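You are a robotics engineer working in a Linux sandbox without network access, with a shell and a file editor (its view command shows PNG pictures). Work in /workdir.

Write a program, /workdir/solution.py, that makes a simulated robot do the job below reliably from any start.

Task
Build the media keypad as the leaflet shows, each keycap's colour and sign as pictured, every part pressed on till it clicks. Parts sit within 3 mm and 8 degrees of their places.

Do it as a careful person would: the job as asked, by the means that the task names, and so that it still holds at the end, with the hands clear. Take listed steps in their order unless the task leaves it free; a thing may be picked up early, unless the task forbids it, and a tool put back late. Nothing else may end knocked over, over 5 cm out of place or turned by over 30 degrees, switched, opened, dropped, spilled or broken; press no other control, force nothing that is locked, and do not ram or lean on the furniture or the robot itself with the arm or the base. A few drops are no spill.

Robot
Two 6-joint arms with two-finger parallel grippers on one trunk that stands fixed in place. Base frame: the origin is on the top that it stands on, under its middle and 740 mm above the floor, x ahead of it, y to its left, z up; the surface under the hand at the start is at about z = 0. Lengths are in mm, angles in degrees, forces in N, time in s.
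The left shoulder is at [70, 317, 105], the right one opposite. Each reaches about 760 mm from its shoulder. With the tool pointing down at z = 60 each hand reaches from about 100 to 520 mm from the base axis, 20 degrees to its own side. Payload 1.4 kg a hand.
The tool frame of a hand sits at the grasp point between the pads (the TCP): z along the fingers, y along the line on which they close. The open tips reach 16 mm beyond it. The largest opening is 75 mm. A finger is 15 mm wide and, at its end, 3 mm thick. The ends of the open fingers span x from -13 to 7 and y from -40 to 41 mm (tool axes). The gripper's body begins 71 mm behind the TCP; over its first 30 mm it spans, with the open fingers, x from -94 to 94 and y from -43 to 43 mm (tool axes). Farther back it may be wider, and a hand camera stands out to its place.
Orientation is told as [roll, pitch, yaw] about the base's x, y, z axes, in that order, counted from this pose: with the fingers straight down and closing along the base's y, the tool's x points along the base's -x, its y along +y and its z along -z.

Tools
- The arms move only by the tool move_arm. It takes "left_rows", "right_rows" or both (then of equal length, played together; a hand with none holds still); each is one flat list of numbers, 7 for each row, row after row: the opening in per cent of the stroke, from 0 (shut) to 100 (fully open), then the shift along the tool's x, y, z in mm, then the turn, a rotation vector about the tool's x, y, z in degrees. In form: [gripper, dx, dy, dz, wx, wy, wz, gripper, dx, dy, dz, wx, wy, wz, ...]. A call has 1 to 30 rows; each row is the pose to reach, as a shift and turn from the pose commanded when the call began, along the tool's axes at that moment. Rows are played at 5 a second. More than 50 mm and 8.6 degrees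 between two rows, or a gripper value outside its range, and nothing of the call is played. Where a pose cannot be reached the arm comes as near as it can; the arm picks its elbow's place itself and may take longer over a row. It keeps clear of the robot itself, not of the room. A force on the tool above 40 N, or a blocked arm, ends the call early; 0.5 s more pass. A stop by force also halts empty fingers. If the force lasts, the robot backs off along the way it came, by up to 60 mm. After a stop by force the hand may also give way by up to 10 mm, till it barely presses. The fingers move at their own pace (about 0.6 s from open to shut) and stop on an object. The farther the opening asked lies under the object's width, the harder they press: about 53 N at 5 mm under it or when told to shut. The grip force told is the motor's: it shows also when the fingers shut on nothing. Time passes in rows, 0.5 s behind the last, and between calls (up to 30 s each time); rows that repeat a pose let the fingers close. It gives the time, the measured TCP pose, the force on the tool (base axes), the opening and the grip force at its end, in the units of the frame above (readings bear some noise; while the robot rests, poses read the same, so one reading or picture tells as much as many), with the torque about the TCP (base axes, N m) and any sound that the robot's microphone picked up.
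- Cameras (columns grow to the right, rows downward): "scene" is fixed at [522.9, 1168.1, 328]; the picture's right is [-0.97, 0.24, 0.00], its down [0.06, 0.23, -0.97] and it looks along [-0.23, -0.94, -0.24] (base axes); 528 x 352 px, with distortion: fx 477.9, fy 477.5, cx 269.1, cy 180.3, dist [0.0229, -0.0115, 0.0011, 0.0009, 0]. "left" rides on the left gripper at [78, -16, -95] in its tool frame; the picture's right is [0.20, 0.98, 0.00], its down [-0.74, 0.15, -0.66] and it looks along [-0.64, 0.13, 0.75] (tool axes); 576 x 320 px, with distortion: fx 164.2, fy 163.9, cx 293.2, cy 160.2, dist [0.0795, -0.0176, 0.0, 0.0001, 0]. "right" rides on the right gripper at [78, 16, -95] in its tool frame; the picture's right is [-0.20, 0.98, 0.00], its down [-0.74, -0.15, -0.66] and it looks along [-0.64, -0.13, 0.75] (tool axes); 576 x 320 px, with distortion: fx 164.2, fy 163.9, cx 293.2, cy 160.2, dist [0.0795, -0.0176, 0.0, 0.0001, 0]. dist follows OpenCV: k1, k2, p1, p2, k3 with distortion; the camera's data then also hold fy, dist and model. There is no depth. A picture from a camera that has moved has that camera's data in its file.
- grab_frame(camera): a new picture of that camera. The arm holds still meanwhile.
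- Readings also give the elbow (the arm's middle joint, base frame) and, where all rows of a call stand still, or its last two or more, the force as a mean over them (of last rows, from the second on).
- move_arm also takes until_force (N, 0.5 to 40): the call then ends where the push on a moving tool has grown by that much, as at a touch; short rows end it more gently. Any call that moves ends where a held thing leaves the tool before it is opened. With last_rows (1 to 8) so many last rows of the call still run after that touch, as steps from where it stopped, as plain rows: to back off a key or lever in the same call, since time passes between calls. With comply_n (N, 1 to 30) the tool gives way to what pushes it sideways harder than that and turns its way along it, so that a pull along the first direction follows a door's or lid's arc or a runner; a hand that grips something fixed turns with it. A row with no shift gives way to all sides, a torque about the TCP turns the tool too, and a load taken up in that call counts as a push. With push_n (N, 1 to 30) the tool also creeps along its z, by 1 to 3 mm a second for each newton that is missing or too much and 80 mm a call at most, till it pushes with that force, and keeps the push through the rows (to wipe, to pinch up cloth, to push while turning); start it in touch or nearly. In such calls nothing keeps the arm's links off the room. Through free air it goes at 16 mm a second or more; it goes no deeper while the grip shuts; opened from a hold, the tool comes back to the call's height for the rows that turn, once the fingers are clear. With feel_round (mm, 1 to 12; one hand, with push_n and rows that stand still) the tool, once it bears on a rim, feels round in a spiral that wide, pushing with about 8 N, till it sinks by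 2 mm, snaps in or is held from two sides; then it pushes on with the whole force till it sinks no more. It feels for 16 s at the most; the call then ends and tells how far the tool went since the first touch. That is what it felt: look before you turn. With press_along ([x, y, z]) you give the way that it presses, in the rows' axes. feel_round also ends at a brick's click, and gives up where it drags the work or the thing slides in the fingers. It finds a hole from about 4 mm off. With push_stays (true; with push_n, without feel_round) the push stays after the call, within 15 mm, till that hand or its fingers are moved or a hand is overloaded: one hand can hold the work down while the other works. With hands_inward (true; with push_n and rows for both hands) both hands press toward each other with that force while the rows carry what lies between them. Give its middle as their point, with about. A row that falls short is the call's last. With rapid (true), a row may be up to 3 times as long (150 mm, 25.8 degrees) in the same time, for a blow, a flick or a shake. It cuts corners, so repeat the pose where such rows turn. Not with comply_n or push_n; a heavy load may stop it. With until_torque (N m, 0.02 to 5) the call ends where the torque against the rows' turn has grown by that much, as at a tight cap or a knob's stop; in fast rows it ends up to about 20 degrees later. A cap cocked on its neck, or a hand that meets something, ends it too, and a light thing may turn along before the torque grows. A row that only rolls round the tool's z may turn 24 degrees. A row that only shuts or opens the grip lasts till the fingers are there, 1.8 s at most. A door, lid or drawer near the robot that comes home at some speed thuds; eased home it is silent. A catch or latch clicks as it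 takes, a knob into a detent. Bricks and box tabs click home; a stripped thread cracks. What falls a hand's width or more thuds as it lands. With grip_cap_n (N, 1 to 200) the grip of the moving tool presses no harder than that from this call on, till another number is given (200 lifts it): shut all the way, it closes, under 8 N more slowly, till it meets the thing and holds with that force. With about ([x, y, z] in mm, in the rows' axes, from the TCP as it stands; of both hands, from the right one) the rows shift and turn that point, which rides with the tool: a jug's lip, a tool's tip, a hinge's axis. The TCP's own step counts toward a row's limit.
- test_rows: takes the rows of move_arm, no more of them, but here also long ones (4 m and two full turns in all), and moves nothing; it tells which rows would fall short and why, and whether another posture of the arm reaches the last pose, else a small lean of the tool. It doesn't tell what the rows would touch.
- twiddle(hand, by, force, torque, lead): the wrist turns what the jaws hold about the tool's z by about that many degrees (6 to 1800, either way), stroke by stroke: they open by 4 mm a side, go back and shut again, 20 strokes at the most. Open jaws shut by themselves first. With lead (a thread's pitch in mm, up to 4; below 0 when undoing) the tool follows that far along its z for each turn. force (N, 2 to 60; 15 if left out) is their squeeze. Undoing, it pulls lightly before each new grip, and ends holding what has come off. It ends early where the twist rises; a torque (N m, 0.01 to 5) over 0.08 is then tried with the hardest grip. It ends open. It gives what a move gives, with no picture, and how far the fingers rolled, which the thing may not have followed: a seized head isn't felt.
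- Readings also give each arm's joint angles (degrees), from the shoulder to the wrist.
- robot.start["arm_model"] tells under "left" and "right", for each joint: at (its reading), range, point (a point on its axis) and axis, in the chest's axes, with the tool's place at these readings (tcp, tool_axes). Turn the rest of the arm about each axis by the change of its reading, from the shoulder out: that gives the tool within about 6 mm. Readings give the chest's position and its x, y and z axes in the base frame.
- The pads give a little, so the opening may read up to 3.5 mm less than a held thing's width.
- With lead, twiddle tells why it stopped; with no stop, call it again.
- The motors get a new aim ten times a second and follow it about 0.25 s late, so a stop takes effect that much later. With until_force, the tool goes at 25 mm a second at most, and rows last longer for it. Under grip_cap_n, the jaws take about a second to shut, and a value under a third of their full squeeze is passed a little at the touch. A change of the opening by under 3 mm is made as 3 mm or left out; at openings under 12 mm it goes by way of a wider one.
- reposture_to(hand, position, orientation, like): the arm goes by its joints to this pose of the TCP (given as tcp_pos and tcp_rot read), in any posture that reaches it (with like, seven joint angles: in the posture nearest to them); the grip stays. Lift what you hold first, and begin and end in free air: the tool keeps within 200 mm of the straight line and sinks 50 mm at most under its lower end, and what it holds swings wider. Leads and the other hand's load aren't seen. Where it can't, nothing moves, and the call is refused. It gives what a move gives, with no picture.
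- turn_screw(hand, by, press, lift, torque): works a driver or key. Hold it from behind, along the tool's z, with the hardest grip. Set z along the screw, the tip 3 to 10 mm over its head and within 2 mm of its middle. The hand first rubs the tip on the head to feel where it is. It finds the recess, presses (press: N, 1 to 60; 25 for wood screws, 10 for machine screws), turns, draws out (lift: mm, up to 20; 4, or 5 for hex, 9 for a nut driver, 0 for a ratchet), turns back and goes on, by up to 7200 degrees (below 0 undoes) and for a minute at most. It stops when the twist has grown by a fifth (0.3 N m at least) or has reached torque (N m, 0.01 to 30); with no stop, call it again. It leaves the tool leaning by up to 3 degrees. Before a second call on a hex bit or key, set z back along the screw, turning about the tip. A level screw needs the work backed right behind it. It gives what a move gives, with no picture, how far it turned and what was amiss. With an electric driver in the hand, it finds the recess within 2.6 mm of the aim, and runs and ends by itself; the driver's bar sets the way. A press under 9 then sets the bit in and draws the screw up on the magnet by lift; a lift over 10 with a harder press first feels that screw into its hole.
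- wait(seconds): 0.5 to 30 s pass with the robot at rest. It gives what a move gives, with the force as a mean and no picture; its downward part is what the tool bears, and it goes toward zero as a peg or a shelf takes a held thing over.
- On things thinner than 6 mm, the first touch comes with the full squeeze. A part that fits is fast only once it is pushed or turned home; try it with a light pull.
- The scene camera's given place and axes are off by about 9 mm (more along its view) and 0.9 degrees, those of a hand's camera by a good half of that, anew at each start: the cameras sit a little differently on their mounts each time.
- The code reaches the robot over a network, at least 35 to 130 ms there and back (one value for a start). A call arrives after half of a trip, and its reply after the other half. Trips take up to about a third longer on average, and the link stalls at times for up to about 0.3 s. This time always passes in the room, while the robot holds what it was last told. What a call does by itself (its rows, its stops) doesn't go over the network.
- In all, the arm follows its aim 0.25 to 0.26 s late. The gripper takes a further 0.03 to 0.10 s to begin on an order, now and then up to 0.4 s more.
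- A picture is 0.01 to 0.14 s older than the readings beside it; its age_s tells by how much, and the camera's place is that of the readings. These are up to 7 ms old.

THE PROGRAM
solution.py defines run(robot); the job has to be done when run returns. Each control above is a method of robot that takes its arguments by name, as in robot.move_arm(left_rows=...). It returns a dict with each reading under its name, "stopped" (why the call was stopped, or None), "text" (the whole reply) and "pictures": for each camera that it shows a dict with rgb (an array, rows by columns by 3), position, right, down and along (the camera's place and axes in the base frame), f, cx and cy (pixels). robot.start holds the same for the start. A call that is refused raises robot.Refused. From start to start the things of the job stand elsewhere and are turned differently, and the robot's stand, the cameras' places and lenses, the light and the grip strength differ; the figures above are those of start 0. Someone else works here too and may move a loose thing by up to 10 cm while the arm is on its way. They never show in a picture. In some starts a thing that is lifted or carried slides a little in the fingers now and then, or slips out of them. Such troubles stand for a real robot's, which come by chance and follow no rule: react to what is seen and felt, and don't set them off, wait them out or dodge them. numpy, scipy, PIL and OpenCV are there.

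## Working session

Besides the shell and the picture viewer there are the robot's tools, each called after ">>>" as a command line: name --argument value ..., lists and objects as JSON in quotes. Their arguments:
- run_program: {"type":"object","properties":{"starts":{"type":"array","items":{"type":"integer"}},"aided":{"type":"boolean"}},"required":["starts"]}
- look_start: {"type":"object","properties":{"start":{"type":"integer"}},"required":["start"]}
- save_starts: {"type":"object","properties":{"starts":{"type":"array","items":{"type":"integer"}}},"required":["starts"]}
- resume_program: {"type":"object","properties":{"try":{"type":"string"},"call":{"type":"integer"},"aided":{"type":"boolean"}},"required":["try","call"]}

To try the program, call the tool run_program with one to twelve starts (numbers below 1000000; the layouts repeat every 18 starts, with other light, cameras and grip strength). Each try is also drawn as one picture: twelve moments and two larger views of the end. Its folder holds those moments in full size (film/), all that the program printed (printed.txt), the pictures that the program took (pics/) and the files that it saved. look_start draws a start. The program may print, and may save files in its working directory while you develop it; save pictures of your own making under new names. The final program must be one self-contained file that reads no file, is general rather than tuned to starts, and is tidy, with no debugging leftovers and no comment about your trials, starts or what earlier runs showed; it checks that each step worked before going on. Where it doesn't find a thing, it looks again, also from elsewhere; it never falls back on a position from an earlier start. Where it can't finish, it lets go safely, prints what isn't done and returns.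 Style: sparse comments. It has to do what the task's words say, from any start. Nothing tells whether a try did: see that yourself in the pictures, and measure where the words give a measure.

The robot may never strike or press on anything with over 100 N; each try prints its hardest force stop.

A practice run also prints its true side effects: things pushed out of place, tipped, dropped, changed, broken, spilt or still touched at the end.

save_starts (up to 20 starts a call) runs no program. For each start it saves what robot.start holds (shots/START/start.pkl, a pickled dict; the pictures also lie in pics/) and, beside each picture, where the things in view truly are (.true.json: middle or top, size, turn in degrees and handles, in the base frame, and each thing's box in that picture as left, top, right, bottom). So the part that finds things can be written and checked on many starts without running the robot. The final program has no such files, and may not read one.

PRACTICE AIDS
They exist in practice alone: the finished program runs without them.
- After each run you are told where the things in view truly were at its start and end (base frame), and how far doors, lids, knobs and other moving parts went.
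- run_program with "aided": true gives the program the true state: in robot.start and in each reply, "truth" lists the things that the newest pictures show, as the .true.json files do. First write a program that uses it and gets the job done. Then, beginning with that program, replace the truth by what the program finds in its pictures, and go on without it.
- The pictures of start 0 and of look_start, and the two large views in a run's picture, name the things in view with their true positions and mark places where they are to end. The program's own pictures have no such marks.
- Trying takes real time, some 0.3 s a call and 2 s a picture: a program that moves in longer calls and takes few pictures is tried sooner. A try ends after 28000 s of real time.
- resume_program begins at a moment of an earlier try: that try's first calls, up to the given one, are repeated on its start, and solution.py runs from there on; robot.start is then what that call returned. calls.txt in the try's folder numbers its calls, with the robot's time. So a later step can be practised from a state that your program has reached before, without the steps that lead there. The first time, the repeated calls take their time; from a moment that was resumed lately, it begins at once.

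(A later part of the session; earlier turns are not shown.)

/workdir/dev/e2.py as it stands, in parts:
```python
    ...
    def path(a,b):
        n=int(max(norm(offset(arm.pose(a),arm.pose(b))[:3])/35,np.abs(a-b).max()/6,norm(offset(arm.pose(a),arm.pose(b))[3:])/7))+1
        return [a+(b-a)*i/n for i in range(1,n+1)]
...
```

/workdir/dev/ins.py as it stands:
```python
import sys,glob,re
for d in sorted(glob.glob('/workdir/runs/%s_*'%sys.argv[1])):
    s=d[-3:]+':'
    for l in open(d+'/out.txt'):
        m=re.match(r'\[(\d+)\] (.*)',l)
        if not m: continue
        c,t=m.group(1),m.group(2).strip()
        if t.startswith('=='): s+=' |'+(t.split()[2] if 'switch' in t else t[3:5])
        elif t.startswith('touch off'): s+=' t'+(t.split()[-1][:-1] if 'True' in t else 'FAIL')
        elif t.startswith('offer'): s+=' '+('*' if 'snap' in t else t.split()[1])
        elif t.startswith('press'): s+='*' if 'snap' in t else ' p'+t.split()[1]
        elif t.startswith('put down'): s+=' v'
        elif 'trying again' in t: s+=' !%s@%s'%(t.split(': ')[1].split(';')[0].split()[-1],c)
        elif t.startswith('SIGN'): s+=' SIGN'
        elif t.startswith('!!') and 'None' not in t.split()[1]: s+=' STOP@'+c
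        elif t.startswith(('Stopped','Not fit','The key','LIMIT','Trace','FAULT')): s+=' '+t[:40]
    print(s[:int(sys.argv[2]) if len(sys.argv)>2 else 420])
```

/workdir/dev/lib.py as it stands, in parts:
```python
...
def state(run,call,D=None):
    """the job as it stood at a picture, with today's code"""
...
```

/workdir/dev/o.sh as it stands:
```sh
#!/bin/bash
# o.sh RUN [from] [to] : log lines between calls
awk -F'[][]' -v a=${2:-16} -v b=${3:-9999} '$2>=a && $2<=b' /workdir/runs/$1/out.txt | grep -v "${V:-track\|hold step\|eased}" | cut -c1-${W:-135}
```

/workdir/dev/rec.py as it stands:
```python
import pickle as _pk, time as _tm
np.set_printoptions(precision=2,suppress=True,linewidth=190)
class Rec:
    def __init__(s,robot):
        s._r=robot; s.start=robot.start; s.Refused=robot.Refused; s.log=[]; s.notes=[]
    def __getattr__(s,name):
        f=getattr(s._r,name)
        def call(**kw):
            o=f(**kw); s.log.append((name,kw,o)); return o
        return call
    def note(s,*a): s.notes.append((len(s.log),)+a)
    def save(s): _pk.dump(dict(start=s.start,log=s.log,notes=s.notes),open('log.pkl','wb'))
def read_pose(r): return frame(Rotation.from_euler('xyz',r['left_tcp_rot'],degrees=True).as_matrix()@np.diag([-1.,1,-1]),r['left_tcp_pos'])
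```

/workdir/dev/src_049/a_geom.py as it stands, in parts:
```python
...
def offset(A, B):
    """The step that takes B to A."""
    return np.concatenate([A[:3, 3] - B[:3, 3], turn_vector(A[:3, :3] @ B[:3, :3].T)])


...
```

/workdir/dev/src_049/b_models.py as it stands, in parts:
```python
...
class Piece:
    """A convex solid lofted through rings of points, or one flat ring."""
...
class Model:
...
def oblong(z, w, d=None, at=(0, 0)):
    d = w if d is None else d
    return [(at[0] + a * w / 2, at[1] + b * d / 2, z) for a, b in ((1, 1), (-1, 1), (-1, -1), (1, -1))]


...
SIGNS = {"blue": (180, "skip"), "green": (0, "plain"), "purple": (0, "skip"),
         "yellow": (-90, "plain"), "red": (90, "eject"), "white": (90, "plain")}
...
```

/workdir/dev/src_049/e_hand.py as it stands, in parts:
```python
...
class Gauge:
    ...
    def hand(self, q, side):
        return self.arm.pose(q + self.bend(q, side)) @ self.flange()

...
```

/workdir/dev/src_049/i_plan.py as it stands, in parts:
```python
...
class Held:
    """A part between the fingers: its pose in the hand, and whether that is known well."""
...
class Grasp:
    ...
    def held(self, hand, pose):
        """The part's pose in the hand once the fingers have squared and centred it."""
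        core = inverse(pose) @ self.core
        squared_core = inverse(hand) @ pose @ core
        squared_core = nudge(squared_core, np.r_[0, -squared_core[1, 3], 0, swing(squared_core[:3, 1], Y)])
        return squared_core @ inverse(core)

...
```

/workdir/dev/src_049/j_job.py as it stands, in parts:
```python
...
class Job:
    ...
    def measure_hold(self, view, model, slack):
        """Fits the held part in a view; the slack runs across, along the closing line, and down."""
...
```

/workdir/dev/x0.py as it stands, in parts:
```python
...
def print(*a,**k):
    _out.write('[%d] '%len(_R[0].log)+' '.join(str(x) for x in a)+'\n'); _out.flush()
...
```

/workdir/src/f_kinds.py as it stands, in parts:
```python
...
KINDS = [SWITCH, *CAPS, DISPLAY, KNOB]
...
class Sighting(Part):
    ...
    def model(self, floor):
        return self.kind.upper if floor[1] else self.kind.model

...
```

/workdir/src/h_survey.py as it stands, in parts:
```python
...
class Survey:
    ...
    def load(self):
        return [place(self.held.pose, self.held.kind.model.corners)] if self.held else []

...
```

>>> run_program --starts '[303,304,305,306,307,308]' --aided true

```text
start 303: the program ran to its end; ended at 1334 s after 720 calls; force stops 0; side effects: none; picture: runs/050_start303/film.png
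truly, at the start (base frame, mm): keypad case middle [375.0, 267.0, 14.0], turned -7.0 degrees; key switch middle [594.0, 443.0, 8.0], turned -104.0 degrees; key switch middle [577.0, 376.0, 8.0], turned 165.0 degrees; key switch middle [616.0, 497.0, 8.0], turned -16.0 degrees; key switch middle [528.0, 589.0, 8.0], turned 108.0 degrees; key switch middle [484.0, 370.0, 8.0], turned 33.0 degrees; key switch middle [443.0, 504.0, 8.0], turned 101.0 degrees; blue keycap middle [143.0, 173.0, 9.0], turned -130.0 degrees; green keycap middle [211.0, 179.0, 9.0], turned -130.0 degrees; purple keycap middle [113.0, 136.0, 9.0], turned -130.0 degrees; yellow keycap middle [150.0, 105.0, 9.0], turned -130.0 degrees; red keycap middle [174.0, 210.0, 9.0], turned -130.0 degrees; white keycap middle [180.0, 142.0, 9.0], turned -130.0 degrees; display module middle [373.0, 448.0, 6.0], turned -83.0 degrees; copper knob middle [99.0, 82.0, 12.0], turned -130.0 degrees; keypad leaflet middle [488.0, 28.0, 133.0], turned -132.0 degrees
truly, at the end (base frame, mm): keypad case middle [374.0, 268.0, 14.0], turned -8.0 degrees; key switch middle [354.0, 290.0, 19.0], turned 83.0 degrees; key switch middle [577.0, 376.0, 8.0], turned 165.0 degrees; key switch middle [616.0, 497.0, 8.0], turned -16.0 degrees; key switch middle [351.0, 344.0, 8.0], turned 157.0 degrees; key switch middle [484.0, 370.0, 8.0], turned 33.0 degrees; key switch middle [335.0, 292.0, 19.0], turned -8.0 degrees; blue keycap middle [354.0, 290.0, 28.0], turned -9.0 degrees; green keycap middle [210.0, 180.0, 9.0], turned -130.0 degrees; purple keycap middle [112.0, 136.0, 9.0], turned -130.0 degrees; yellow keycap middle [149.0, 106.0, 9.0], turned -130.0 degrees; red keycap middle [173.0, 210.0, 9.0], turned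 -130.0 degrees; white keycap middle [335.0, 292.0, 28.0], turned -6.0 degrees; display module middle [415.0, 283.0, 20.0], turned -8.0 degrees; copper knob middle [409.0, 243.0, 25.0], turned -87.0 degrees; keypad leaflet middle [488.0, 28.0, 133.0], turned -132.0 degrees

start 304: the program ran to its end; ended at 1463 s after 802 calls; force stops 0; side effects: none; picture: runs/050_start304/film.png
truly, at the start (base frame, mm): keypad case middle [304.0, 298.0, 14.0], turned 39.0 degrees; key switch middle [595.0, 423.0, 8.0], turned -90.0 degrees; key switch middle [589.0, 593.0, 8.0], turned -112.0 degrees; key switch middle [559.0, 385.0, 8.0], turned 58.0 degrees; key switch middle [389.0, 412.0, 8.0], turned -88.0 degrees; key switch middle [417.0, 382.0, 8.0], turned 146.0 degrees; key switch middle [481.0, 356.0, 8.0], turned -151.0 degrees; blue keycap middle [149.0, 196.0, 9.0], turned -131.0 degrees; green keycap middle [217.0, 201.0, 9.0], turned -131.0 degrees; purple keycap middle [117.0, 160.0, 9.0], turned -131.0 degrees; yellow keycap middle [153.0, 129.0, 9.0], turned -131.0 degrees; red keycap middle [181.0, 232.0, 9.0], turned -131.0 degrees; white keycap middle [185.0, 165.0, 9.0], turned -131.0 degrees; display module middle [444.0, 416.0, 14.0], turned -135.0 degrees; copper knob middle [102.0, 107.0, 12.0], turned -131.0 degrees; switch holder middle [495.0, 467.0, 6.0], turned -135.0 degrees
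truly, at the end (base frame, mm): keypad case middle [303.0, 297.0, 14.0], turned 40.0 degrees; key switch middle [595.0, 423.0, 8.0], turned -90.0 degrees; key switch middle [589.0, 593.0, 8.0], turned -112.0 degrees; key switch middle [559.0, 385.0, 8.0], turned 58.0 degrees; key switch middle [288.0, 381.0, 8.0], turned -83.0 degrees; blue keycap middle [150.0, 196.0, 9.0], turned -131.0 degrees; green keycap middle [219.0, 205.0, 9.0], turned -125.0 degrees; purple keycap middle [119.0, 160.0, 9.0], turned -131.0 degrees; yellow keycap middle [273.0, 297.0, 28.0], turned 40.0 degrees; red keycap middle [181.0, 233.0, 9.0], turned -132.0 degrees; white keycap middle [258.0, 285.0, 28.0], turned 40.0 degrees; display module middle [319.0, 337.0, 19.0], turned 41.0 degrees; copper knob middle [345.0, 306.0, 25.0], turned -124.0 degrees; switch holder middle [495.0, 467.0, 6.0], turned -135.0 degrees; keycap tray middle [153.0, 162.0, 5.0], turned -131.0 degrees; keypad leaflet middle [479.0, -12.0, 133.0], turned -134.0 degrees

start 305: the program ran to its end; ended at 1177 s after 586 calls; force stops 0; side effects: none; picture: runs/050_start305/film.png
truly, at the start (base frame, mm): keypad case middle [367.0, 319.0, 14.0], turned -87.0 degrees; key switch middle [621.0, 452.0, 8.0], turned -111.0 degrees; key switch middle [673.0, 498.0, 8.0], turned 43.0 degrees; key switch middle [617.0, 497.0, 8.0], turned -39.0 degrees; key switch middle [544.0, 611.0, 8.0], turned 108.0 degrees; key switch middle [467.0, 531.0, 8.0], turned 169.0 degrees; key switch middle [533.0, 422.0, 9.0], turned 132.0 degrees; blue keycap middle [175.0, 209.0, 9.0], turned -133.0 degrees; green keycap middle [243.0, 211.0, 9.0], turned -133.0 degrees; purple keycap middle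 [143.0, 174.0, 9.0], turned -133.0 degrees; yellow keycap middle [178.0, 141.0, 9.0], turned -133.0 degrees; red keycap middle [208.0, 244.0, 9.0], turned -133.0 degrees; white keycap middle [211.0, 176.0, 9.0], turned -133.0 degrees; display module middle [449.0, 421.0, 9.0], turned -125.0 degrees; copper knob middle [126.0, 121.0, 12.0], turned -133.0 degrees; keycap tray middle [177.0, 175.0, 5.0], turned -133.0 degrees
truly, at the end (base frame, mm): keypad case middle [395.0, 323.0, 14.0], turned -110.0 degrees; key switch middle [565.0, 395.0, 8.0], turned -110.0 degrees; key switch middle [673.0, 498.0, 8.0], turned 43.0 degrees; key switch middle [617.0, 497.0, 8.0], turned -39.0 degrees; key switch middle [421.0, 338.0, 19.0], turned 160.0 degrees; key switch middle [427.0, 356.0, 19.0], turned -110.0 degrees; key switch middle [378.0, 409.0, 8.0], turned -175.0 degrees; blue keycap middle [421.0, 338.0, 28.0], turned -111.0 degrees; green keycap middle [244.0, 212.0, 9.0], turned -133.0 degrees; purple keycap middle [143.0, 174.0, 9.0], turned -133.0 degrees; yellow keycap middle [179.0, 141.0, 9.0], turned -133.0 degrees; red keycap middle [209.0, 244.0, 9.0], turned -133.0 degrees; white keycap middle [427.0, 356.0, 28.0], turned -110.0 degrees; display module middle [401.0, 281.0, 19.0], turned -110.0 degrees; copper knob middle [363.0, 294.0, 25.0], turned -139.0 degrees; keycap tray middle [177.0, 175.0, 5.0], turned -133.0 degrees

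start 306: the program ran to its end; ended at 1848 s after 772 calls; force stops 0; side effects: none; picture: runs/050_start306/film.png
truly, at the start (base frame, mm): keypad case middle [353.0, 346.0, 14.0], turned -33.0 degrees; key switch middle [571.0, 353.0, 8.0], turned 78.0 degrees; key switch middle [542.0, 387.0, 8.0], turned 105.0 degrees; key switch middle [605.0, 435.0, 8.0], turned -139.0 degrees; key switch middle [525.0, 589.0, 8.0], turned 51.0 degrees; key switch middle [492.0, 561.0, 8.0], turned 102.0 degrees; key switch middle [478.0, 353.0, 8.0], turned -20.0 degrees; blue keycap middle [154.0, 168.0, 9.0], turned -128.0 degrees; green keycap middle [221.0, 176.0, 9.0], turned -128.0 degrees; purple keycap middle [124.0, 130.0, 9.0], turned -128.0 degrees; yellow keycap middle [162.0, 100.0, 9.0], turned -128.0 degrees; red keycap middle [183.0, 206.0, 9.0], turned -128.0 degrees; white keycap middle [192.0, 138.0, 9.0], turned -128.0 degrees; display module middle [374.0, 455.0, 10.0], turned 66.0 degrees; copper knob middle [112.0, 76.0, 12.0], turned -128.0 degrees; switch holder middle [495.0, 467.0, 6.0], turned -135.0 degrees
truly, at the end (base frame, mm): keypad case middle [353.0, 346.0, 14.0], turned -33.0 degrees; key switch middle [571.0, 353.0, 8.0], turned 78.0 degrees; key switch middle [328.0, 385.0, 19.0], turned 57.0 degrees; key switch middle [605.0, 435.0, 8.0], turned -139.0 degrees; key switch middle [525.0, 589.0, 8.0], turned 51.0 degrees; key switch middle [325.0, 430.0, 8.0], turned 103.0 degrees; key switch middle [344.0, 374.0, 19.0], turned -123.0 degrees; blue keycap middle [154.0, 168.0, 9.0], turned -128.0 degrees; green keycap middle [221.0, 176.0, 9.0], turned -128.0 degrees; purple keycap middle [124.0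, 130.0, 9.0], turned -128.0 degrees; yellow keycap middle [344.0, 374.0, 28.0], turned -34.0 degrees; red keycap middle [183.0, 206.0, 9.0], turned -128.0 degrees; white keycap middle [328.0, 385.0, 28.0], turned -32.0 degrees; display module middle [365.0, 342.0, 26.0], turned 21.0 degrees; copper knob middle [112.0, 76.0, 12.0], turned -128.0 degrees; switch holder middle [495.0, 467.0, 6.0], turned -135.0 degrees

start 307: the program ran to its end; ended at 892 s after 448 calls; force stops 0; side effects: none; picture: runs/050_start307/film.png
truly, at the start (base frame, mm): keypad case middle [388.0, 297.0, 14.0], turned 105.0 degrees; key switch middle [597.0, 411.0, 8.0], turned 98.0 degrees; key switch middle [552.0, 433.0, 8.0], turned -30.0 degrees; key switch middle [582.0, 460.0, 8.0], turned 105.0 degrees; key switch middle [558.0, 572.0, 14.0], turned -144.0 degrees; key switch middle [501.0, 374.0, 8.0], turned -177.0 degrees; key switch middle [480.0, 515.0, 14.0], turned -144.0 degrees; blue keycap middle [192.0, 200.0, 9.0], turned -119.0 degrees; green keycap middle [257.0, 219.0, 9.0], turned -119.0 degrees; yellow keycap middle [211.0, 135.0, 9.0], turned -119.0 degrees; red keycap middle [215.0, 242.0, 9.0], turned -119.0 degrees; white keycap middle [234.0, 177.0, 9.0], turned -119.0 degrees; display module middle [406.0, 448.0, 10.0], turned 93.0 degrees; copper knob middle [166.0, 102.0, 12.0], turned -119.0 degrees; switch holder middle [512.0, 509.0, 6.0], turned -144.0 degrees; keycap tray middle [202.0, 167.0, 5.0], turned -119.0 degrees
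truly, at the end (base frame, mm): keypad case middle [388.0, 297.0, 14.0], turned 105.0 degrees; key switch middle [597.0, 411.0, 8.0], turned 98.0 degrees; key switch middle [317.0, 395.0, 7.0], turned 167.0 degrees; key switch middle [376.0, 270.0, 19.0], turned 16.0 degrees; key switch middle [558.0, 572.0, 14.0], turned -144.0 degrees; key switch middle [473.0, 273.0, 8.0], turned 142.0 degrees; key switch middle [381.0, 252.0, 19.0], turned 15.0 degrees; blue keycap middle [376.0, 270.0, 28.0], turned 105.0 degrees; green keycap middle [257.0, 219.0, 9.0], turned -119.0 degrees; purple keycap middle [169.0, 158.0, 9.0], turned -119.0 degrees; yellow keycap middle [211.0, 135.0, 9.0], turned -119.0 degrees; red keycap middle [215.0, 242.0, 9.0], turned -119.0 degrees; white keycap middle [381.0, 252.0, 28.0], turned 104.0 degrees; display module middle [360.0, 329.0, 19.0], turned 105.0 degrees; copper knob middle [398.0, 339.0, 25.0], turned -103.0 degrees; switch holder middle [512.0, 508.0, 6.0], turned -144.0 degrees

start 308: the program ran to its end; ended at 2400 s after 1008 calls; force stops 0; side effects: none; picture: runs/050_start308/film.png
truly, at the start (base frame, mm): keypad case middle [306.0, 279.0, 14.0], turned -62.0 degrees; key switch middle [593.0, 529.0, 10.0], turned 90.0 degrees; key switch middle [552.0, 367.0, 8.0], turned -100.0 degrees; key switch middle [646.0, 482.0, 8.0], turned 175.0 degrees; key switch middle [522.0, 588.0, 8.0], turned -16.0 degrees; key switch middle [466.0, 549.0, 8.0], turned -47.0 degrees; key switch middle [377.0, 445.0, 8.0], turned 166.0 degrees; blue keycap middle [160.0, 180.0, 9.0], turned -139.0 degrees; green keycap middle [228.0, 176.0, 9.0], turned -139.0 degrees; purple keycap middle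 [124.0, 149.0, 9.0], turned -139.0 degrees; yellow keycap middle [155.0, 113.0, 9.0], turned -139.0 degrees; red keycap middle [196.0, 212.0, 9.0], turned -139.0 degrees; white keycap middle [191.0, 144.0, 9.0], turned -139.0 degrees; display module middle [425.0, 495.0, 6.0], turned 136.0 degrees; copper knob middle [102.0, 98.0, 12.0], turned -139.0 degrees; switch holder middle [495.0, 467.0, 6.0], turned -135.0 degrees
truly, at the end (base frame, mm): keypad case middle [306.0, 279.0, 14.0], turned -62.0 degrees; key switch middle [332.0, 469.0, 8.0], turned 92.0 degrees; key switch middle [646.0, 482.0, 8.0], turned 175.0 degrees; key switch middle [522.0, 588.0, 8.0], turned -16.0 degrees; key switch middle [304.0, 325.0, 19.0], turned 118.0 degrees; key switch middle [321.0, 293.0, 21.0], turned -152.0 degrees; blue keycap middle [160.0, 180.0, 9.0], turned -139.0 degrees; green keycap middle [228.0, 176.0, 9.0], turned -139.0 degrees; purple keycap middle [124.0, 149.0, 9.0], turned -139.0 degrees; yellow keycap middle [156.0, 113.0, 9.0], turned -139.0 degrees; red keycap middle [312.0, 308.0, 28.0], turned -61.0 degrees; white keycap middle [304.0, 325.0, 28.0], turned -63.0 degrees; display module middle [322.0, 263.0, 27.0], turned -14.0 degrees; copper knob middle [102.0, 98.0, 12.0], turned -139.0 degrees; keycap tray middle [158.0, 147.0, 5.0], turned -139.0 degrees; keypad leaflet middle [465.0, 95.0, 133.0], turned -127.0 degrees
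```

```bash
cd /workdir; python dev/ins.py 050 1200
```

```text
303: |1 !out@34 !was@38 t-1.8 2.9* |2 v !out@123 !was@127 v t-0.9 1.0* |wh !was@209 !was@224 !out@239 !was@245 !was@258 t-1.7 * |bl !out@312 !was@318 !something@331 !something@340 v v t-1.5 2.8 3.0 2.9 -0.9 -1.2 -1.6 -inf t-0.8 -inf v t-1.4 * |di !was@571 !out@584 !was@590 v t-1.2 * |kn !out@670 !was@674 t-2.3 * The keypad is built.
304: |1 v !out@55 !was@61 t0.4 0.7* |2 !out@110 !was@116 t-0.3 1.3* |wh !out@170 !was@174 v v t-0.9 3.8 3.8 3.8 4.0 3.7 0.0 -4.5 4.4 v t-0.3 3.9 2.8 2.3 2.4 2.5 2.4 2.2 2.8 v t0.9 * |ye !out@543 !was@547 t0.1 * |di !out@594 !was@598 !it@612 !it@644 !was@650 !was@656 !something@666 v v t1.5 * |kn !something@741 !out@758 !was@766 t-0.1 * The keypad is built.
305: |1 !out@37 !was@47 t-0.3 5.3 5.8 12.8 tFAIL tFAIL v* |2 !out@185 !was@191 v t-0.5 1.0* |wh !was@255 !was@262 !out@285 !was@289 !was@300 t-0.6 * |bl !out@350 !was@354 t-0.7 * |di !out@409 !was@413 v !something@442 v v v t-0.5 * |kn !out@551 !was@557 t-0.1 * The keypad is built.
306: |1 !out@35 !was@43 t0.3 3.3* |2 v !out@115 !was@123 t-0.6 1.9* |wh !out@188 !was@196 !was@209 !was@224 t-0.9 * |ye !out@277 !was@285 t-0.6 * |di v !out@355 !was@363 !was@407 !was@439 !was@474 !was@506 !it@560 !was@566 !was@637 !it@643 !was@650 !was@656 !was@711 Stopped: no display is to be seen. Not fitted: display, knob
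307: |1 !out@35 !was@41 t-1.4 0.9* |2 v !out@121 !was@127 v t-2.0 0.3* |wh !out@200 !was@204 t-1.5 * |bl !out@263 !was@269 t-1.2 * |di v !out@331 !was@335 v t-0.9 * |kn !out@405 !was@411 t0.4 * The keypad is built.
308: |1 !out@29 !was@35 v t-0.3 1.0* |2 !out@107 !was@113 v t-0.7 1.2* |wh !was@194 v !was@238 !was@252 !out@266 !was@272 !nothing@287 !nothing@305 !nothing@322 !nothing@334 !nothing@349 !was@358 v t-0.1 * |re !out@433 !was@439 t0.0 * |di v !way@484 v !out@508 !was@514 !it@578 !was@584 STOP@633 !there@633 !was@654 !was@698 !it@758 !was@764 !was@810 !was@868 !was@935 !was@955 STOP@1007 !there@1007 Stopped: the display could not be fitted Not fitted: display, knob
```

```bash
cd /workdir; V=eased W=150 bash dev/o.sh 050_start305 47 170
```

```text
[47] found holder [527 500 -136]
[47] switch 1: it is not where it was; trying again
[51]    track holder [3.5 0.3 0.0 1.5] c 0.02
[51]   examine [534.4 419.4 8.1] y45 t0 m0.60 fl(0, False) lean0 moved 1.6 key sw[533 421 8] y135 t0;
[51]   grasp c1.7 p14 sk0 o25 cov22 drop 4.2 r489
[55]   feel 0.7 F5
[58]   grip err [0.1 -0.7 0.5] dz -0.5
[61]    hold step [-3.0 0.6 0.8] [0.0 0.0 -0.1] at [3.2 0.5 19.3] w 14.7 sure True
[65]    track case [-0.3 0.5 -0.1 -0.0] c 0.05
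[65]    hold step [0.6 0.2 -0.2] [0.1 0.0 0.4] at [3.8 0.7 19.2] w 14.7 sure True
[74]      unsettled part [-1.3 -13.8 7.7] t1 F-0
[75]      sink part [-1.0 -14.3 5.7] t2 F4
[76]   touch off True [0.3 -0.0 -0.3]
[78]    track case [0.8 0.1 0.0 -0.1] c 0.03
[78]    hold step [0.5 0.3 -0.1] [0.1 -0.1 -0.2] at [4.0 0.7 18.9] w 14.7 sure True
[87]      unsettled part [-0.3 4.2 9.0] t0 F0
[88]      sink part [0.1 3.0 5.3] t1 F6
[89]      wiggled part [0.1 3.1 4.4] t2 F9
[89]   offer 5.3 
[90]   TUG False
[93]    track case [11.2 3.7 0.0 -9.7] c 0.04
[93]    hold step [0.4 0.2 -0.1] [0.2 -0.0 0.3] at [3.9 0.6 18.9] w 14.6 sure True
[102]      unsettled part [-0.2 1.6 10.6] t1 F0
[103]      sink part [0.3 -0.2 5.1] t1 F6
[104]      wiggled part [-0.1 0.0 4.9] t2 F9
[104]   offer 5.8 
[105]   TUG False
[108]    track case [9.3 0.1 0.0 -7.6] c 0.04
[108]    hold step [0.4 0.4 -0.1] [0.1 0.0 -0.2] at [3.9 0.8 18.9] w 14.6 sure True
[117]      unsettled part [1.1 0.1 12.4] t3 F3
[118]      sink part [1.1 0.2 12.2] t3 F4
[118]   offer 12.8 
[119]   TUG False
[123]    track case [6.9 -0.1 0.1 -5.4] c 0.05
[123]    hold step [0.3 0.2 -0.1] [-0.0 -0.0 0.2] at [3.8 0.6 18.9] w 14.6 sure True
[132]      unsettled part [-0.6 -8.5 12.3] t4 F1
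[133]      sink part [-0.5 -8.7 11.4] t4 F7
[134]   touch off False [0.0 0.0 0.0]
[137]    track case [0.1 -0.1 0.1 -0.1] c 0.04
[137]    hold step [0.3 -0.1 -0.1] [-0.1 0.1 0.2] at [3.8 0.3 18.9] w 14.6 sure True
[146]      unsettled part [0.3 -9.1 11.6] t1 F6
[147]   touch off False [0.0 0.0 0.0]
[147]   put down at [337 460] tilt hand 14 part 0
[151]   feel -0.5 F7
[156]    track case [-0.1 -0.8 0.0 -0.1] c 0.07
[158]    track case [-0.4 -0.3 -0.1 0.0] c 0.05
[160]    track case [-0.2 0.2 0.5 -0.0] c 0.06
[163]    track case [0.6 -0.3 -0.5 -0.0] c 0.03
[163]   examine [427.1 356.4 18.7] y70 t0 m0.62 fl(16.8, True) lean0 moved 1.1 key sw[428 356 20] y-110 t0;
[163]   stands in place
[167]      settled tip [-1.1 1.3 3.7] F1
[168]      sink tip [0.0 -0.2 0.4] F3
[169]      sink tip [0.1 -0.1 0.1] F5
[169]   feel -0.1 F5
[170]    !! None snap F [0.5 1.5 13.7] w 0.0
[170]      push 20 tip [1.3 0.9 -2.0] F14
```

```bash
cd /workdir; V=eased W=150 bash dev/o.sh 050_start304 225 400 | head -130
```

```text
[226]   examine [266.0 94.6 4.7] y-45 t0 m0.94 fl(0, False) lean0 moved 0.8 white [265 98 5] y-47 t0;
[226]   grasp c0.6 p-7 sk0 o27 cov22 drop 0.5 r293
[230]   feel 1.8 F7
[232]   grip err [-1.4 0.8 -0.3] dz 0.1
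[234]    hold step [-1.1 0.7 -0.1] [0.1 0.1 0.0] at [0.6 0.4 18.3] w 16.8 sure True
[237]    track case [-0.7 -0.1 0.2 -0.2] c 0.06
[237]    hold step [0.2 -0.1 0.1] [-0.1 0.3 0.1] at [0.8 0.3 18.4] w 16.8 sure True
[241]   touch off True [0.6 -0.1 -0.9]
[243]    track case [-0.8 1.3 0.0 0.0] c 0.05
[243]    hold step [-3.1 -0.2 -0.3] [-0.0 0.2 -0.2] at [-1.9 0.1 17.1] w 16.8 sure True
[244]      settled part [1.8 -2.0 12.6] t0 F1
[245]      sink part [-1.2 -0.1 3.7] t4 F8
[246]      wiggled part [-1.4 -0.6 3.5] t4 F9
[247]      push 20 part [-0.8 -1.2 2.7] t4 F17
[248]      push 30 part [-2.7 -0.1 1.3] t5 F27
[252]   offer 3.8 
[253]   TUG False
[256]    track case [-0.3 0.2 -0.0 -0.0] c 0.06
[256]    hold step [-1.6 -0.1 -0.2] [-0.0 0.2 -0.2] at [-3.5 -0.1 16.9] w 16.8 sure True
[259]      settled part [2.2 -1.4 11.3] t0 F1
[260]      sink part [-1.0 0.6 3.6] t3 F6
[261]      wiggled part [-1.1 0.4 3.5] t4 F8
[262]      push 20 part [-0.6 -0.5 2.7] t4 F17
[263]      push 30 part [-2.7 1.0 0.3] t4 F27
[267]   offer 3.8 
[268]   TUG False
[271]    track case [-0.4 -0.2 -0.0 -0.1] c 0.06
[271]    hold step [-1.7 0.0 -0.2] [0.2 -0.2 -0.4] at [-5.2 -0.0 16.7] w 16.8 sure True
[274]      settled part [2.0 -1.4 11.9] t1 F-1
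[275]      sink part [-0.8 0.3 3.7] t3 F7
[276]      wiggled part [-0.7 -0.0 3.4] t4 F10
[277]      push 20 part [-0.4 -0.4 2.5] t4 F17
[278]      push 30 part [-3.0 0.2 0.6] t4 F27
[282]   offer 3.8 
[283]   TUG False
[286]    track case [0.2 0.4 -0.0 0.0] c 0.05
[286]    hold step [-2.1 -0.4 -0.2] [-0.0 -0.1 -0.2] at [-7.4 -0.4 16.5] w 16.8 sure True
[288]      settled part [3.3 -1.8 11.5] t1 F0
[289]      sink part [1.4 -0.6 3.5] t3 F7
[290]      wiggled part [1.4 -0.6 3.4] t3 F9
[291]      push 20 part [1.6 -1.1 2.4] t3 F18
[292]      push 30 part [-0.8 -0.2 0.9] t3 F27
[296]   offer 4.0 
[297]   TUG False
[300]    track case [0.0 -0.7 -0.0 -0.0] c 0.05
[300]    hold step [-0.4 0.1 -0.0] [0.2 -0.1 -0.3] at [-7.8 -0.3 16.4] w 16.8 sure True
[302]      settled part [2.8 -0.9 11.7] t1 F-1
[303]      sink part [-0.1 1.0 3.6] t3 F6
[304]      wiggled part [-0.6 0.5 3.2] t3 F8
[305]      push 20 part [-0.0 -0.1 2.4] t3 F17
[306]      push 30 part [-2.3 1.2 -0.3] t4 F27
[310]   offer 3.7 
[311]   TUG False
[314]    track case [-0.0 0.2 0.0 0.1] c 0.07
[314]    hold step [-2.9 -0.8 -0.3] [-0.2 0.0 -0.2] at [-10.2 -1.2 16.2] w 16.8 sure True
[316]      settled part [1.7 -2.8 11.9] t1 F-2
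[317]      sink part [-1.7 0.2 -0.3] t4 F3
[318]      wiggled part [-1.8 -0.4 -0.8] t5 F8
[319]      push 20 part [-1.1 -0.9 -1.7] t5 F17
[320]      push 30 part [-3.4 0.2 -4.4] t6 F27
[324]   offer 0.0 
[325]   TUG False
[328]    track case [-0.1 0.7 0.0 0.2] c 0.06
[328]    hold step [-0.9 -0.5 -0.1] [-0.1 0.1 0.0] at [-11.1 -1.7 16.1] w 16.8 sure True
[329]      settled part [0.6 -1.7 11.5] t0 F-0
[330]      sink part [-4.9 2.0 -2.5] t4 F1
[331]      sink part [-5.5 2.4 -5.0] t5 F5
[332]      wiggled part [-6.6 1.5 -5.3] t6 F5
[333]      push 20 part [-6.0 0.9 -7.2] t6 F15
[338]   offer -4.5 
[339]   TUG False
[342]    track case [-0.0 -0.5 -0.0 -0.1] c 0.09
[342]    hold step [1.9 -0.6 0.2] [-0.1 -0.1 -0.1] at [-9.3 -2.3 16.3] w 16.8 sure True
[343]      settled part [3.5 -1.8 10.7] t1 F0
[344]      sink part [1.3 -0.6 3.7] t2 F8
[345]      wiggled part [1.1 -0.6 3.5] t3 F10
[346]      push 20 part [1.2 -1.0 2.9] t2 F17
[347]      push 30 part [-0.7 0.2 0.7] t3 F27
[351]   offer 4.4 
[352]   TUG False
[353]   put down at [332 173] tilt hand 7 part 0
[357]   feel 2.8 F8
[364]   examine [320.7 179.9 4.9] y-25 t0 m0.92 fl(0, False) lean0 moved 13.0 white [320 183 5] y-27 t0;
[368]   examine [320.9 179.7 4.8] y-25 t0 m0.94 fl(0, False) lean0 moved 0.3 white [320 183 5] y-27 t0;
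[368]   grasp c0.6 p-7 sk0 o27 cov24 drop 0.5 r289
[371]   feel 0.6 F7
[372]   grip err [1.7 0.2 -0.6] dz 0.8
[374]    hold step [-1.3 0.6 -0.1] [0.1 0.0 0.2] at [-2.5 0.5 18.3] w 16.8 sure True
[377]    track case [1.1 -1.6 0.2 -0.0] c 0.06
[377]    hold step [0.4 -0.3 0.1] [-0.0 0.5 -0.2] at [-2.1 0.2 18.4] w 16.8 sure True
[381]   touch off True [0.3 -0.1 -0.3]
[383]    track case [-1.3 1.2 -0.0 0.0] c 0.06
[383]    hold step [-3.4 -0.2 -0.4] [-0.1 0.2 0.0] at [-5.7 0.2 17.6] w 16.8 sure True
[384]      settled part [2.1 -1.5 11.1] t0 F0
[385]      sink part [-0.6 0.5 3.6] t4 F5
[386]      wiggled part [-0.8 -0.1 3.4] t5 F8
[387]      push 20 part [-0.3 -0.9 2.2] t5 F17
[388]      push 30 part [-2.6 0.3 -1.1] t5 F26
[392]   offer 3.9 
[393]   TUG False
[396]    track case [-0.1 -0.0 -0.0 -0.0] c 0.07
[396]    hold step [-1.2 -0.0 -0.1] [0.0 0.1 -0.1] at [-6.9 0.2 17.5] w 16.8 sure True
[398]      settled part [2.6 -2.0 12.2] t1 F0
[399]      sink part [-0.5 0.1 2.4] t3 F7
[400]      wiggled part [-1.0 0.2 2.3] t4 F8
```

```bash
cd /workdir; cat dev/t88.py dev/t89.py; cat src/b_models.py | sed -n 60,136p; sed -n 175,221p src/c_fit.py
```

```text
from lib import *
import sys
run='042_start277'; D=V.load(run); ims=[]
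st={n[0]:n[2] for n in D['notes'] if n[1]=='state'}
for c in map(int,sys.argv[1:]):
    J,v=state(run,c,D); S=J.survey
    nxt=[st[k]['held'] for k in sorted(st) if k>c][0]; pose=nxt[1]; kind=CAPS[5]
    im=np.ascontiguousarray(v.rgb.clip(0,255).astype(np.uint8))
    uv=v.pixels(place(v.hand@pose,kind.model.pieces[0].points)); m=uv.mean(0).astype(int); k=5
    crop=cv2.resize(im[m[1]-28:m[1]+28,m[0]-30:m[0]+30],None,fx=k,fy=k,interpolation=cv2.INTER_CUBIC)
    for p in uv: cv2.circle(crop,tuple(((p-m+(30,28)+.5)*k).astype(int)),2,(255,0,0),-1)
    ims.append(V.lab(crop[::-1,::-1],'%d %s'%(c,pose[:3,3].round(1))))
V.sheet(ims,4)
from lib import *
import sys,glob
G=Survey.__init__.__globals__
def models(kind):
    P=kind.model.pieces; rings=P[0].points.reshape(3,4,3)
    return {'now':kind.upper,'loc':Model([Piece(rings,'side',top='top')]+P[2:]),
            'sign':Model([Piece([oblong(9.8,40)],'mask'),Piece([oblong(9.9,12.5)],'top')]+P[2:])}
K={k.name:k for k in KINDS}
for run in sys.argv[2:]:
    D=V.load(run); st={n[0]:n[2] for n in D['notes'] if n[1]=='state'}; ks=sorted(st); i=0
    while i<len(ks)-1:
        h=st[ks[i+1]]['held']
        if st[ks[i]]['held'] is None and h and 'keycap' in h[0] and h[0][:2] in sys.argv[1]:
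            seq=[ks[i]]+[k for k in ks[i+1:i+3] if st[k]['held']]; kind=K[h[0]]; res={}
            for c in seq:
                J,v=state(run,c,D)
                for name,m in models(kind).items():
                    J.survey.held=Held(kind,h[1].copy()); J.measure_hold(v,m,(3,0.3,0.1,0.3,0.3,0.7)); d=offset(J.survey.held.pose,h[1]); res.setdefault(name,[]).append(d[[0,1,5]])
            print(run[-3:],h[0][:3],seq[0],' | '.join(n+' '+' '.join('%4.1f/%4.1f'%tuple(x[:2]) for x in r) for n,r in res.items()),flush=True)
        i+=1
    turns = np.arange(n) * 2 * math.pi / n
    return [(at[0] + width / 2 * math.cos(a), at[1] + width / 2 * math.sin(a), z) for a in turns]


CASE_HEIGHT, HOLDER_HEIGHT, TRAY_FLOOR = 16.8, 12.0, 4.0
HOLES = [(-23 + 19 * i, y) for y in (19.05, -19.05) for i in (-1, 0, 1)]
SLOT, SLOT_BODY, SHAFT = (38.0, 25.0), (38.0, 20.0), (38.0, -19.5)
SOCKETS = [(-25.5 + 48 * i, y) for y in (24, -24) for i in (-1, 0, 1)]
SIGNS = {"blue": (180, "skip"), "green": (0, "plain"), "purple": (0, "skip"),
         "yellow": (-90, "plain"), "red": (90, "eject"), "white": (90, "plain")}


def switch_model():
    return Model([Piece([oblong(-6.2, 10.5), oblong(-4.4, 13.5), oblong(0, 13.5)], "black"),
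                  Piece([oblong(0, 15.6), oblong(2.8, 15.6), oblong(6.4, 12.5)], "cream"),
                  Piece([oblong(6.4, 6.4), oblong(6.67, 6.4)], "stem"),
                  Piece([oblong(6.67, 4.1, 1.24), oblong(10, 4.1, 1.24)], "stem"),
                  Piece([oblong(6.67, 1.24, 4.1), oblong(10, 1.24, 4.1)], "stem")])


def cap_model(colour):
    direction, sign = SIGNS[colour]
    width, length, at, bar = {"plain": (7.7, 6.0, 0, None), "skip": (7.05, 4.4, -0.37, (1.65, 3.0)),
                              "eject": (7.5, 4.7, 1.87, (1.84, -2.34))}[sign]
    rings = [[(at + length / 2, 0, 0), (at - length / 2, width / 2, 0), (at - length / 2, -width / 2, 0)]]
    rings += [oblong(0, bar[0], width, (bar[1], 0))] if bar else []
    ink = "ink" if colour in ("white", "yellow") else "chalk"
    marks = [Piece([place(shift(0, 0, 9.92) @ spin(0, 0, direction), ring)], ink) for ring in rings]
    socket = Piece([oblong(-0.02, 4.2)[::-1]], "ink")
    return Model([Piece([oblong(0, 18), oblong(4.4, 18), oblong(9.9, 15.05)], colour), socket] + marks)


def display_model():
    return Model([Piece([oblong(0, 34, 20), oblong(9.8, 34, 20), oblong(10.4, 32.8, 18.8)], "black"),
                  Piece([oblong(10.42, 28.5, 11.7, (0, 2.5))], "glass"),
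                  Piece([oblong(10.4, 28, 2.1, (0, -7)), oblong(10.8, 28, 2.1, (0, -7))], "stripe"),
                  Piece([oblong(z, 10.8 - less, 2.4 - less, (0, 4.9)) for z, less in ((-6.6, 0.8), (-5.1, 0), (0, 0))],
                        "plug")])


def knob_model():
    return Model([Piece([circle(0, 22, n=16), circle(13.3, 22, n=16), circle(14.8, 19.6, n=16)], "copper"),
                  Piece([circle(-0.02, 7)[::-1]], "ink")])


def case_model(extra=()):
    """The plate's openings only: its glossy rim shows no steady edge."""
    pieces = [Piece([oblong(-1, 140, 100)], "mask"), Piece([oblong(-0.5, 116, 66, (0, 3))], "plate"),
              Piece([oblong(0.01, 11.2, 2.8, SLOT)], "black"),
              Piece([circle(0, 13, SHAFT), circle(14, 9, SHAFT)], "mask")]
    return Model(pieces + [Piece([oblong(0.01, 13.5, at=at)], "hole") for at in HOLES] + list(extra))


def holder_model():
    pieces = [Piece([oblong(-14, 212, 108), oblong(-6, 204, 100)], "mask"),
              Piece([oblong(-6, 204, 100), oblong(0, 204, 100)], "side", top="top"),
              Piece([oblong(0.01, 11.2, 2.8, (72, 5.1))], "black")]
    return Model(pieces + [Piece([oblong(0.01, 14, at=at)], "hole") for at in SOCKETS])


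FINGER = np.array([(-52, -64, 8, 3.3, 24.9, 3.8), (-25, -41.2, 8.45, 1.36, 12.8, 2.26),
                   (-5, -22, 6.9, 0.26, 6.9, 0.34), (16, -4.2, 7.9, 0, 2.77, 0)])


def finger_pieces(width, more=0.0):
    """Both fingers in the hand's frame, as wedges from the root to the tip."""
    sections = FINGER.copy()
    sections[-1, 0] += more
    pieces = []
    for side in (1, -1):
        rings = [[(x, side * (width / 2 + y), z) for x, y in (
            (front + more, outer + more), (back - more, rear + 1 + more), (back - more, rear - more),
            (front + more, inner - more))][::side] for z, back, front, inner, outer, rear in sections]
        pieces += [Piece(pair, "finger") for pair in zip(rings, rings[1:])]
    return pieces + [Piece([oblong(-90, 20, 130 + width, (10, 0)), oblong(-50, 20, 130 + width, (10, 0))], "mask")]


        for axis in (0, 1):
            pull = (R[:, axis] - rays[:, axis:axis + 1] * R[:, 2]) * near * self.view.lens.f / self.scale
            rates.append(np.hstack([pull, np.radians(cross(arm, pull))]))
        J = -(gu[use][..., None] * rates[0][:, None] + gv[use][..., None] * rates[1][:, None])
        w = (1 / (1 + error[use]) / NOISE ** 2)[:, None, None]
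        J, weighted = J.reshape(-1, 6), (J * w).reshape(-1, 6)
        return weighted.T @ J, weighted.T @ misfit[use].ravel()


def paint(regions, shares, seen, scale):
    """Face colours that explain the pixels best while staying near their materials' colours."""
    n = len(regions)
    base = np.array([PAINT[name] for name, _ in regions], float)
    same = np.array([[a[0] == b[0] for b in regions] for a in regions], float)
    shade = np.einsum("ia,jb->iajb", base, base) * (0.35 ** 2 * same + 0.25 ** 2 * np.eye(n))[:, None, :, None]
    tint = 0.1 * np.linalg.norm(base, axis=1) / 2 + 6
    spread = shade.reshape(3 * n, 3 * n) + np.kron(np.outer(tint, tint) * (same + 0.3 * np.eye(n)), np.eye(3))
    stiffness = np.linalg.inv(spread) * (2 * NOISE / scale) ** 2
    gram = (shares.T @ shares).astype(float)
    change = np.linalg.solve(np.kron(gram, np.eye(3)) + stiffness, (shares.T @ seen - gram @ base).ravel())
    return (base + change.reshape(n, 3)).astype(np.float32), float(change @ stiffness @ change)


class Fit:
    """The pose of a model that matches one or more views best, near a guess."""

    def __init__(self, model, views, guess, slack, plan=((2, 4), (1, 8)), prior=None, around=None, ground=()):
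        self.pose = guess
        prior = guess if prior is None else prior
        slack = np.repeat(slack, 3) if len(slack) == 2 else np.asarray(slack)
        stiffness = np.diag(1.0 / slack ** 2) if slack.ndim == 1 else slack
        for scale, rounds in plan:
            points = place(self.pose, model.corners) if around is None else around
            patches = [Patch(view, model, points, scale, ground) for view in views]
            for left in range(rounds, -1, -1):
                parts = [patch.equations(self.pose, 50 if scale > 1 else 30) for patch in patches]
                self.information = sum(part[0] for part in parts)
                pull = sum(part[1] for part in parts) + stiffness @ offset(prior, self.pose)
                step = np.linalg.solve(self.information + stiffness + 0.03 * np.eye(6), pull)
                if not left or max(norm(step[:3]), norm(step[3:]) * model.radius / 57) < 0.03 * scale ** 2:
                    break
                self.pose = nudge(self.pose, step * min(1.3, 4 * scale / norm(step[:3]), 12 / norm(step[3:])))
        self.patches = patches
        self.cost = sum(patch.cost for patch in patches)
        self.area = max(sum(patch.area for patch in patches), 1)
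```

```bash
cd /workdir; sed -i "s/^run='042_start277'/run=sys.argv.pop(1)/" dev/t88.py; python dev/t88.py 050_start304 234 237 243 256 271 286 314 328 374 377 383 396
```

```text
(no output)
```

View /workdir/dev/v.png

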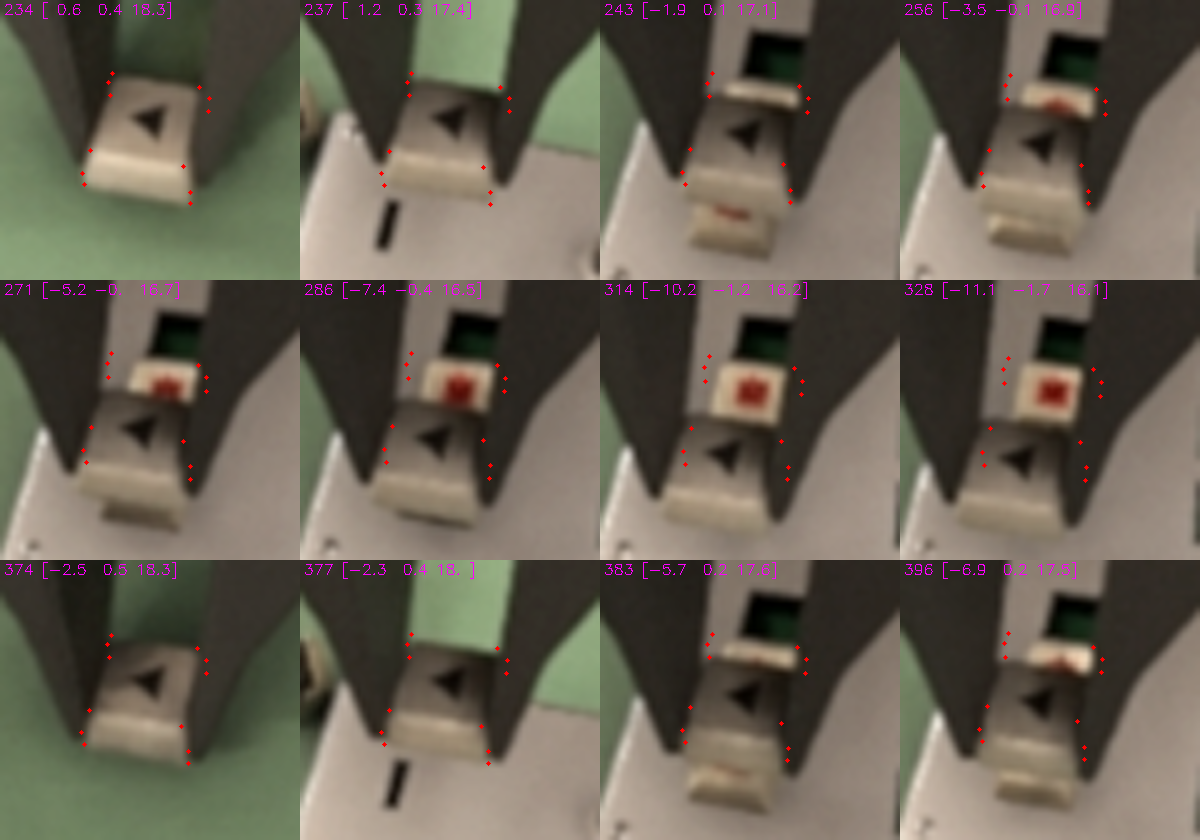

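```bash
cd /workdir; nproc; cat > dev/t100.py <<'E'
from lib import *
import sys,glob,multiprocessing as mp
def models(kind):
    P=kind.model.pieces; rings=P[0].points.reshape(3,4,3)
    return {'loc':kind.gripped,'now':kind.upper,
            'sign':Model([Piece([oblong(9.8,40)],'mask'),Piece([oblong(9.9,12.5)],'top')]+P[2:])}
K={k.name:k for k in KINDS}
def job(run):
    D=V.load(run); st={n[0]:n[2] for n in D['notes'] if n[1]=='state'}; ks=sorted(st); out=[]
    for i in range(len(ks)-3):
        h=st[ks[i+1]]['held']
        if st[ks[i]]['held'] is None and h and 'keycap' in h[0]:
            seq=[ks[i]]+list(itertools.takewhile(lambda k:st[k]['held'],ks[i+1:i+3])); kind=K[h[0]]; res={}
            if len(seq)<3 or abs(h[1][2,2])<0.95: continue
            for c in seq:
                J,v=state(run,c,D)
                if J.hand.width<5: break
                for name,m in models(kind).items():
                    J.survey.held=Held(kind,h[1].copy()); J.measure_hold(v,m,(3,0.3,0.1,0.3,0.3,0.7)); d=offset(J.survey.held.pose,h[1]); res.setdefault(name,[]).append(d[[0,1,5]])
            else: out.append((run,h[0],seq,h[1],res))
    return out
if __name__=='__main__':
    runs=[d.split('/')[-1] for p in ('038','042','044','049','050') for d in sorted(glob.glob(f'/workdir/runs/{p}_*')) if os.path.exists(d+'/log.pkl')]
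    with mp.Pool(4) as P: R=sum(P.map(job,runs,1),[])
    pickle.dump(R,open('/tmp/t100.pkl','wb'))
    for col in SIGNS:
        r=[x for x in R if x[1].startswith(col)]; print(col,len(r))
        for name in ('loc','now','sign'):
            a=np.array([x[4][name] for x in r]); b=np.array([x[4]['sign'] for x in r])
            rng=np.ptp(a[:,:,0],axis=1); d=np.median(a-b,1)
            print('  %4s range x: med %.2f p90 %.2f max %.2f | minus sign: med'%(name,np.median(rng),np.percentile(rng,90),rng.max()),np.median(d,0),'sd',d.std(0),'max',abs(d).max(0))
E
time python dev/t100.py
```

```text
2
blue 28
   loc range x: med 0.13 p90 0.80 max 1.96 | minus sign: med [-0.06 -0.03 -0.17] sd [0.09 0.05 0.19] max [0.19 0.16 0.56]
   now range x: med 0.16 p90 0.68 max 1.17 | minus sign: med [-0.12 -0.01 -0.21] sd [0.1  0.05 0.19] max [0.27 0.15 0.73]
  sign range x: med 0.06 p90 0.39 max 1.29 | minus sign: med [0. 0. 0.] sd [0. 0. 0.] max [0. 0. 0.]
green 22
   loc range x: med 0.13 p90 0.34 max 1.18 | minus sign: med [ 0.09 -0.03 -0.13] sd [0.24 0.04 0.28] max [0.5  0.17 0.84]
   now range x: med 0.10 p90 0.32 max 1.27 | minus sign: med [ 0.06 -0.02 -0.23] sd [0.28 0.06 0.28] max [0.7  0.18 0.73]
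  sign range x: med 0.12 p90 0.22 max 1.32 | minus sign: med [0. 0. 0.] sd [0. 0. 0.] max [0. 0. 0.]
purple 23
   loc range x: med 0.11 p90 0.66 max 2.09 | minus sign: med [-0.06 -0.03 -0.17] sd [1.06 0.05 0.24] max [4.96 0.26 0.65]
   now range x: med 0.14 p90 0.74 max 2.35 | minus sign: med [-0.16 -0.02 -0.2 ] sd [1.11 0.07 0.18] max [5.33 0.2  0.55]
  sign range x: med 0.07 p90 1.86 max 5.01 | minus sign: med [0. 0. 0.] sd [0. 0. 0.] max [0. 0. 0.]
yellow 26
   loc range x: med 0.26 p90 0.57 max 1.48 | minus sign: med [-0.06 -0.04 -0.15] sd [0.1  0.06 0.25] max [0.18 0.18 0.92]
   now range x: med 0.38 p90 0.95 max 2.32 | minus sign: med [-0.3   0.09 -0.02] sd [0.15 0.1  0.28] max [0.71 0.31 0.75]
  sign range x: med 0.12 p90 0.79 max 1.63 | minus sign: med [0. 0. 0.] sd [0. 0. 0.] max [0. 0. 0.]
red 24
   loc range x: med 0.14 p90 0.28 max 0.72 | minus sign: med [-0.13  0.   -0.08] sd [0.09 0.08 0.32] max [0.28 0.18 0.84]
   now range x: med 0.15 p90 0.36 max 0.67 | minus sign: med [-0.17  0.04  0.06] sd [0.11 0.08 0.27] max [0.41 0.2  0.55]
  sign range x: med 0.11 p90 0.23 max 0.38 | minus sign: med [0. 0. 0.] sd [0. 0. 0.] max [0. 0. 0.]
white 38
   loc range x: med 0.25 p90 0.58 max 4.06 | minus sign: med [-0.16 -0.03 -0.  ] sd [0.09 0.05 0.35] max [0.31 0.11 0.69]
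   now range x: med 0.82 p90 2.22 max 3.44 | minus sign: med [-0.44  0.12 -0.03] sd [0.93 0.37 0.55] max [4.49 1.55 1.41]
  sign range x: med 0.08 p90 0.44 max 0.82 | minus sign: med [0. 0. 0.] sd [0. 0. 0.] max [0. 0. 0.]
real	3m0.510s
user	5m49.389s
sys	0m4.232s
```

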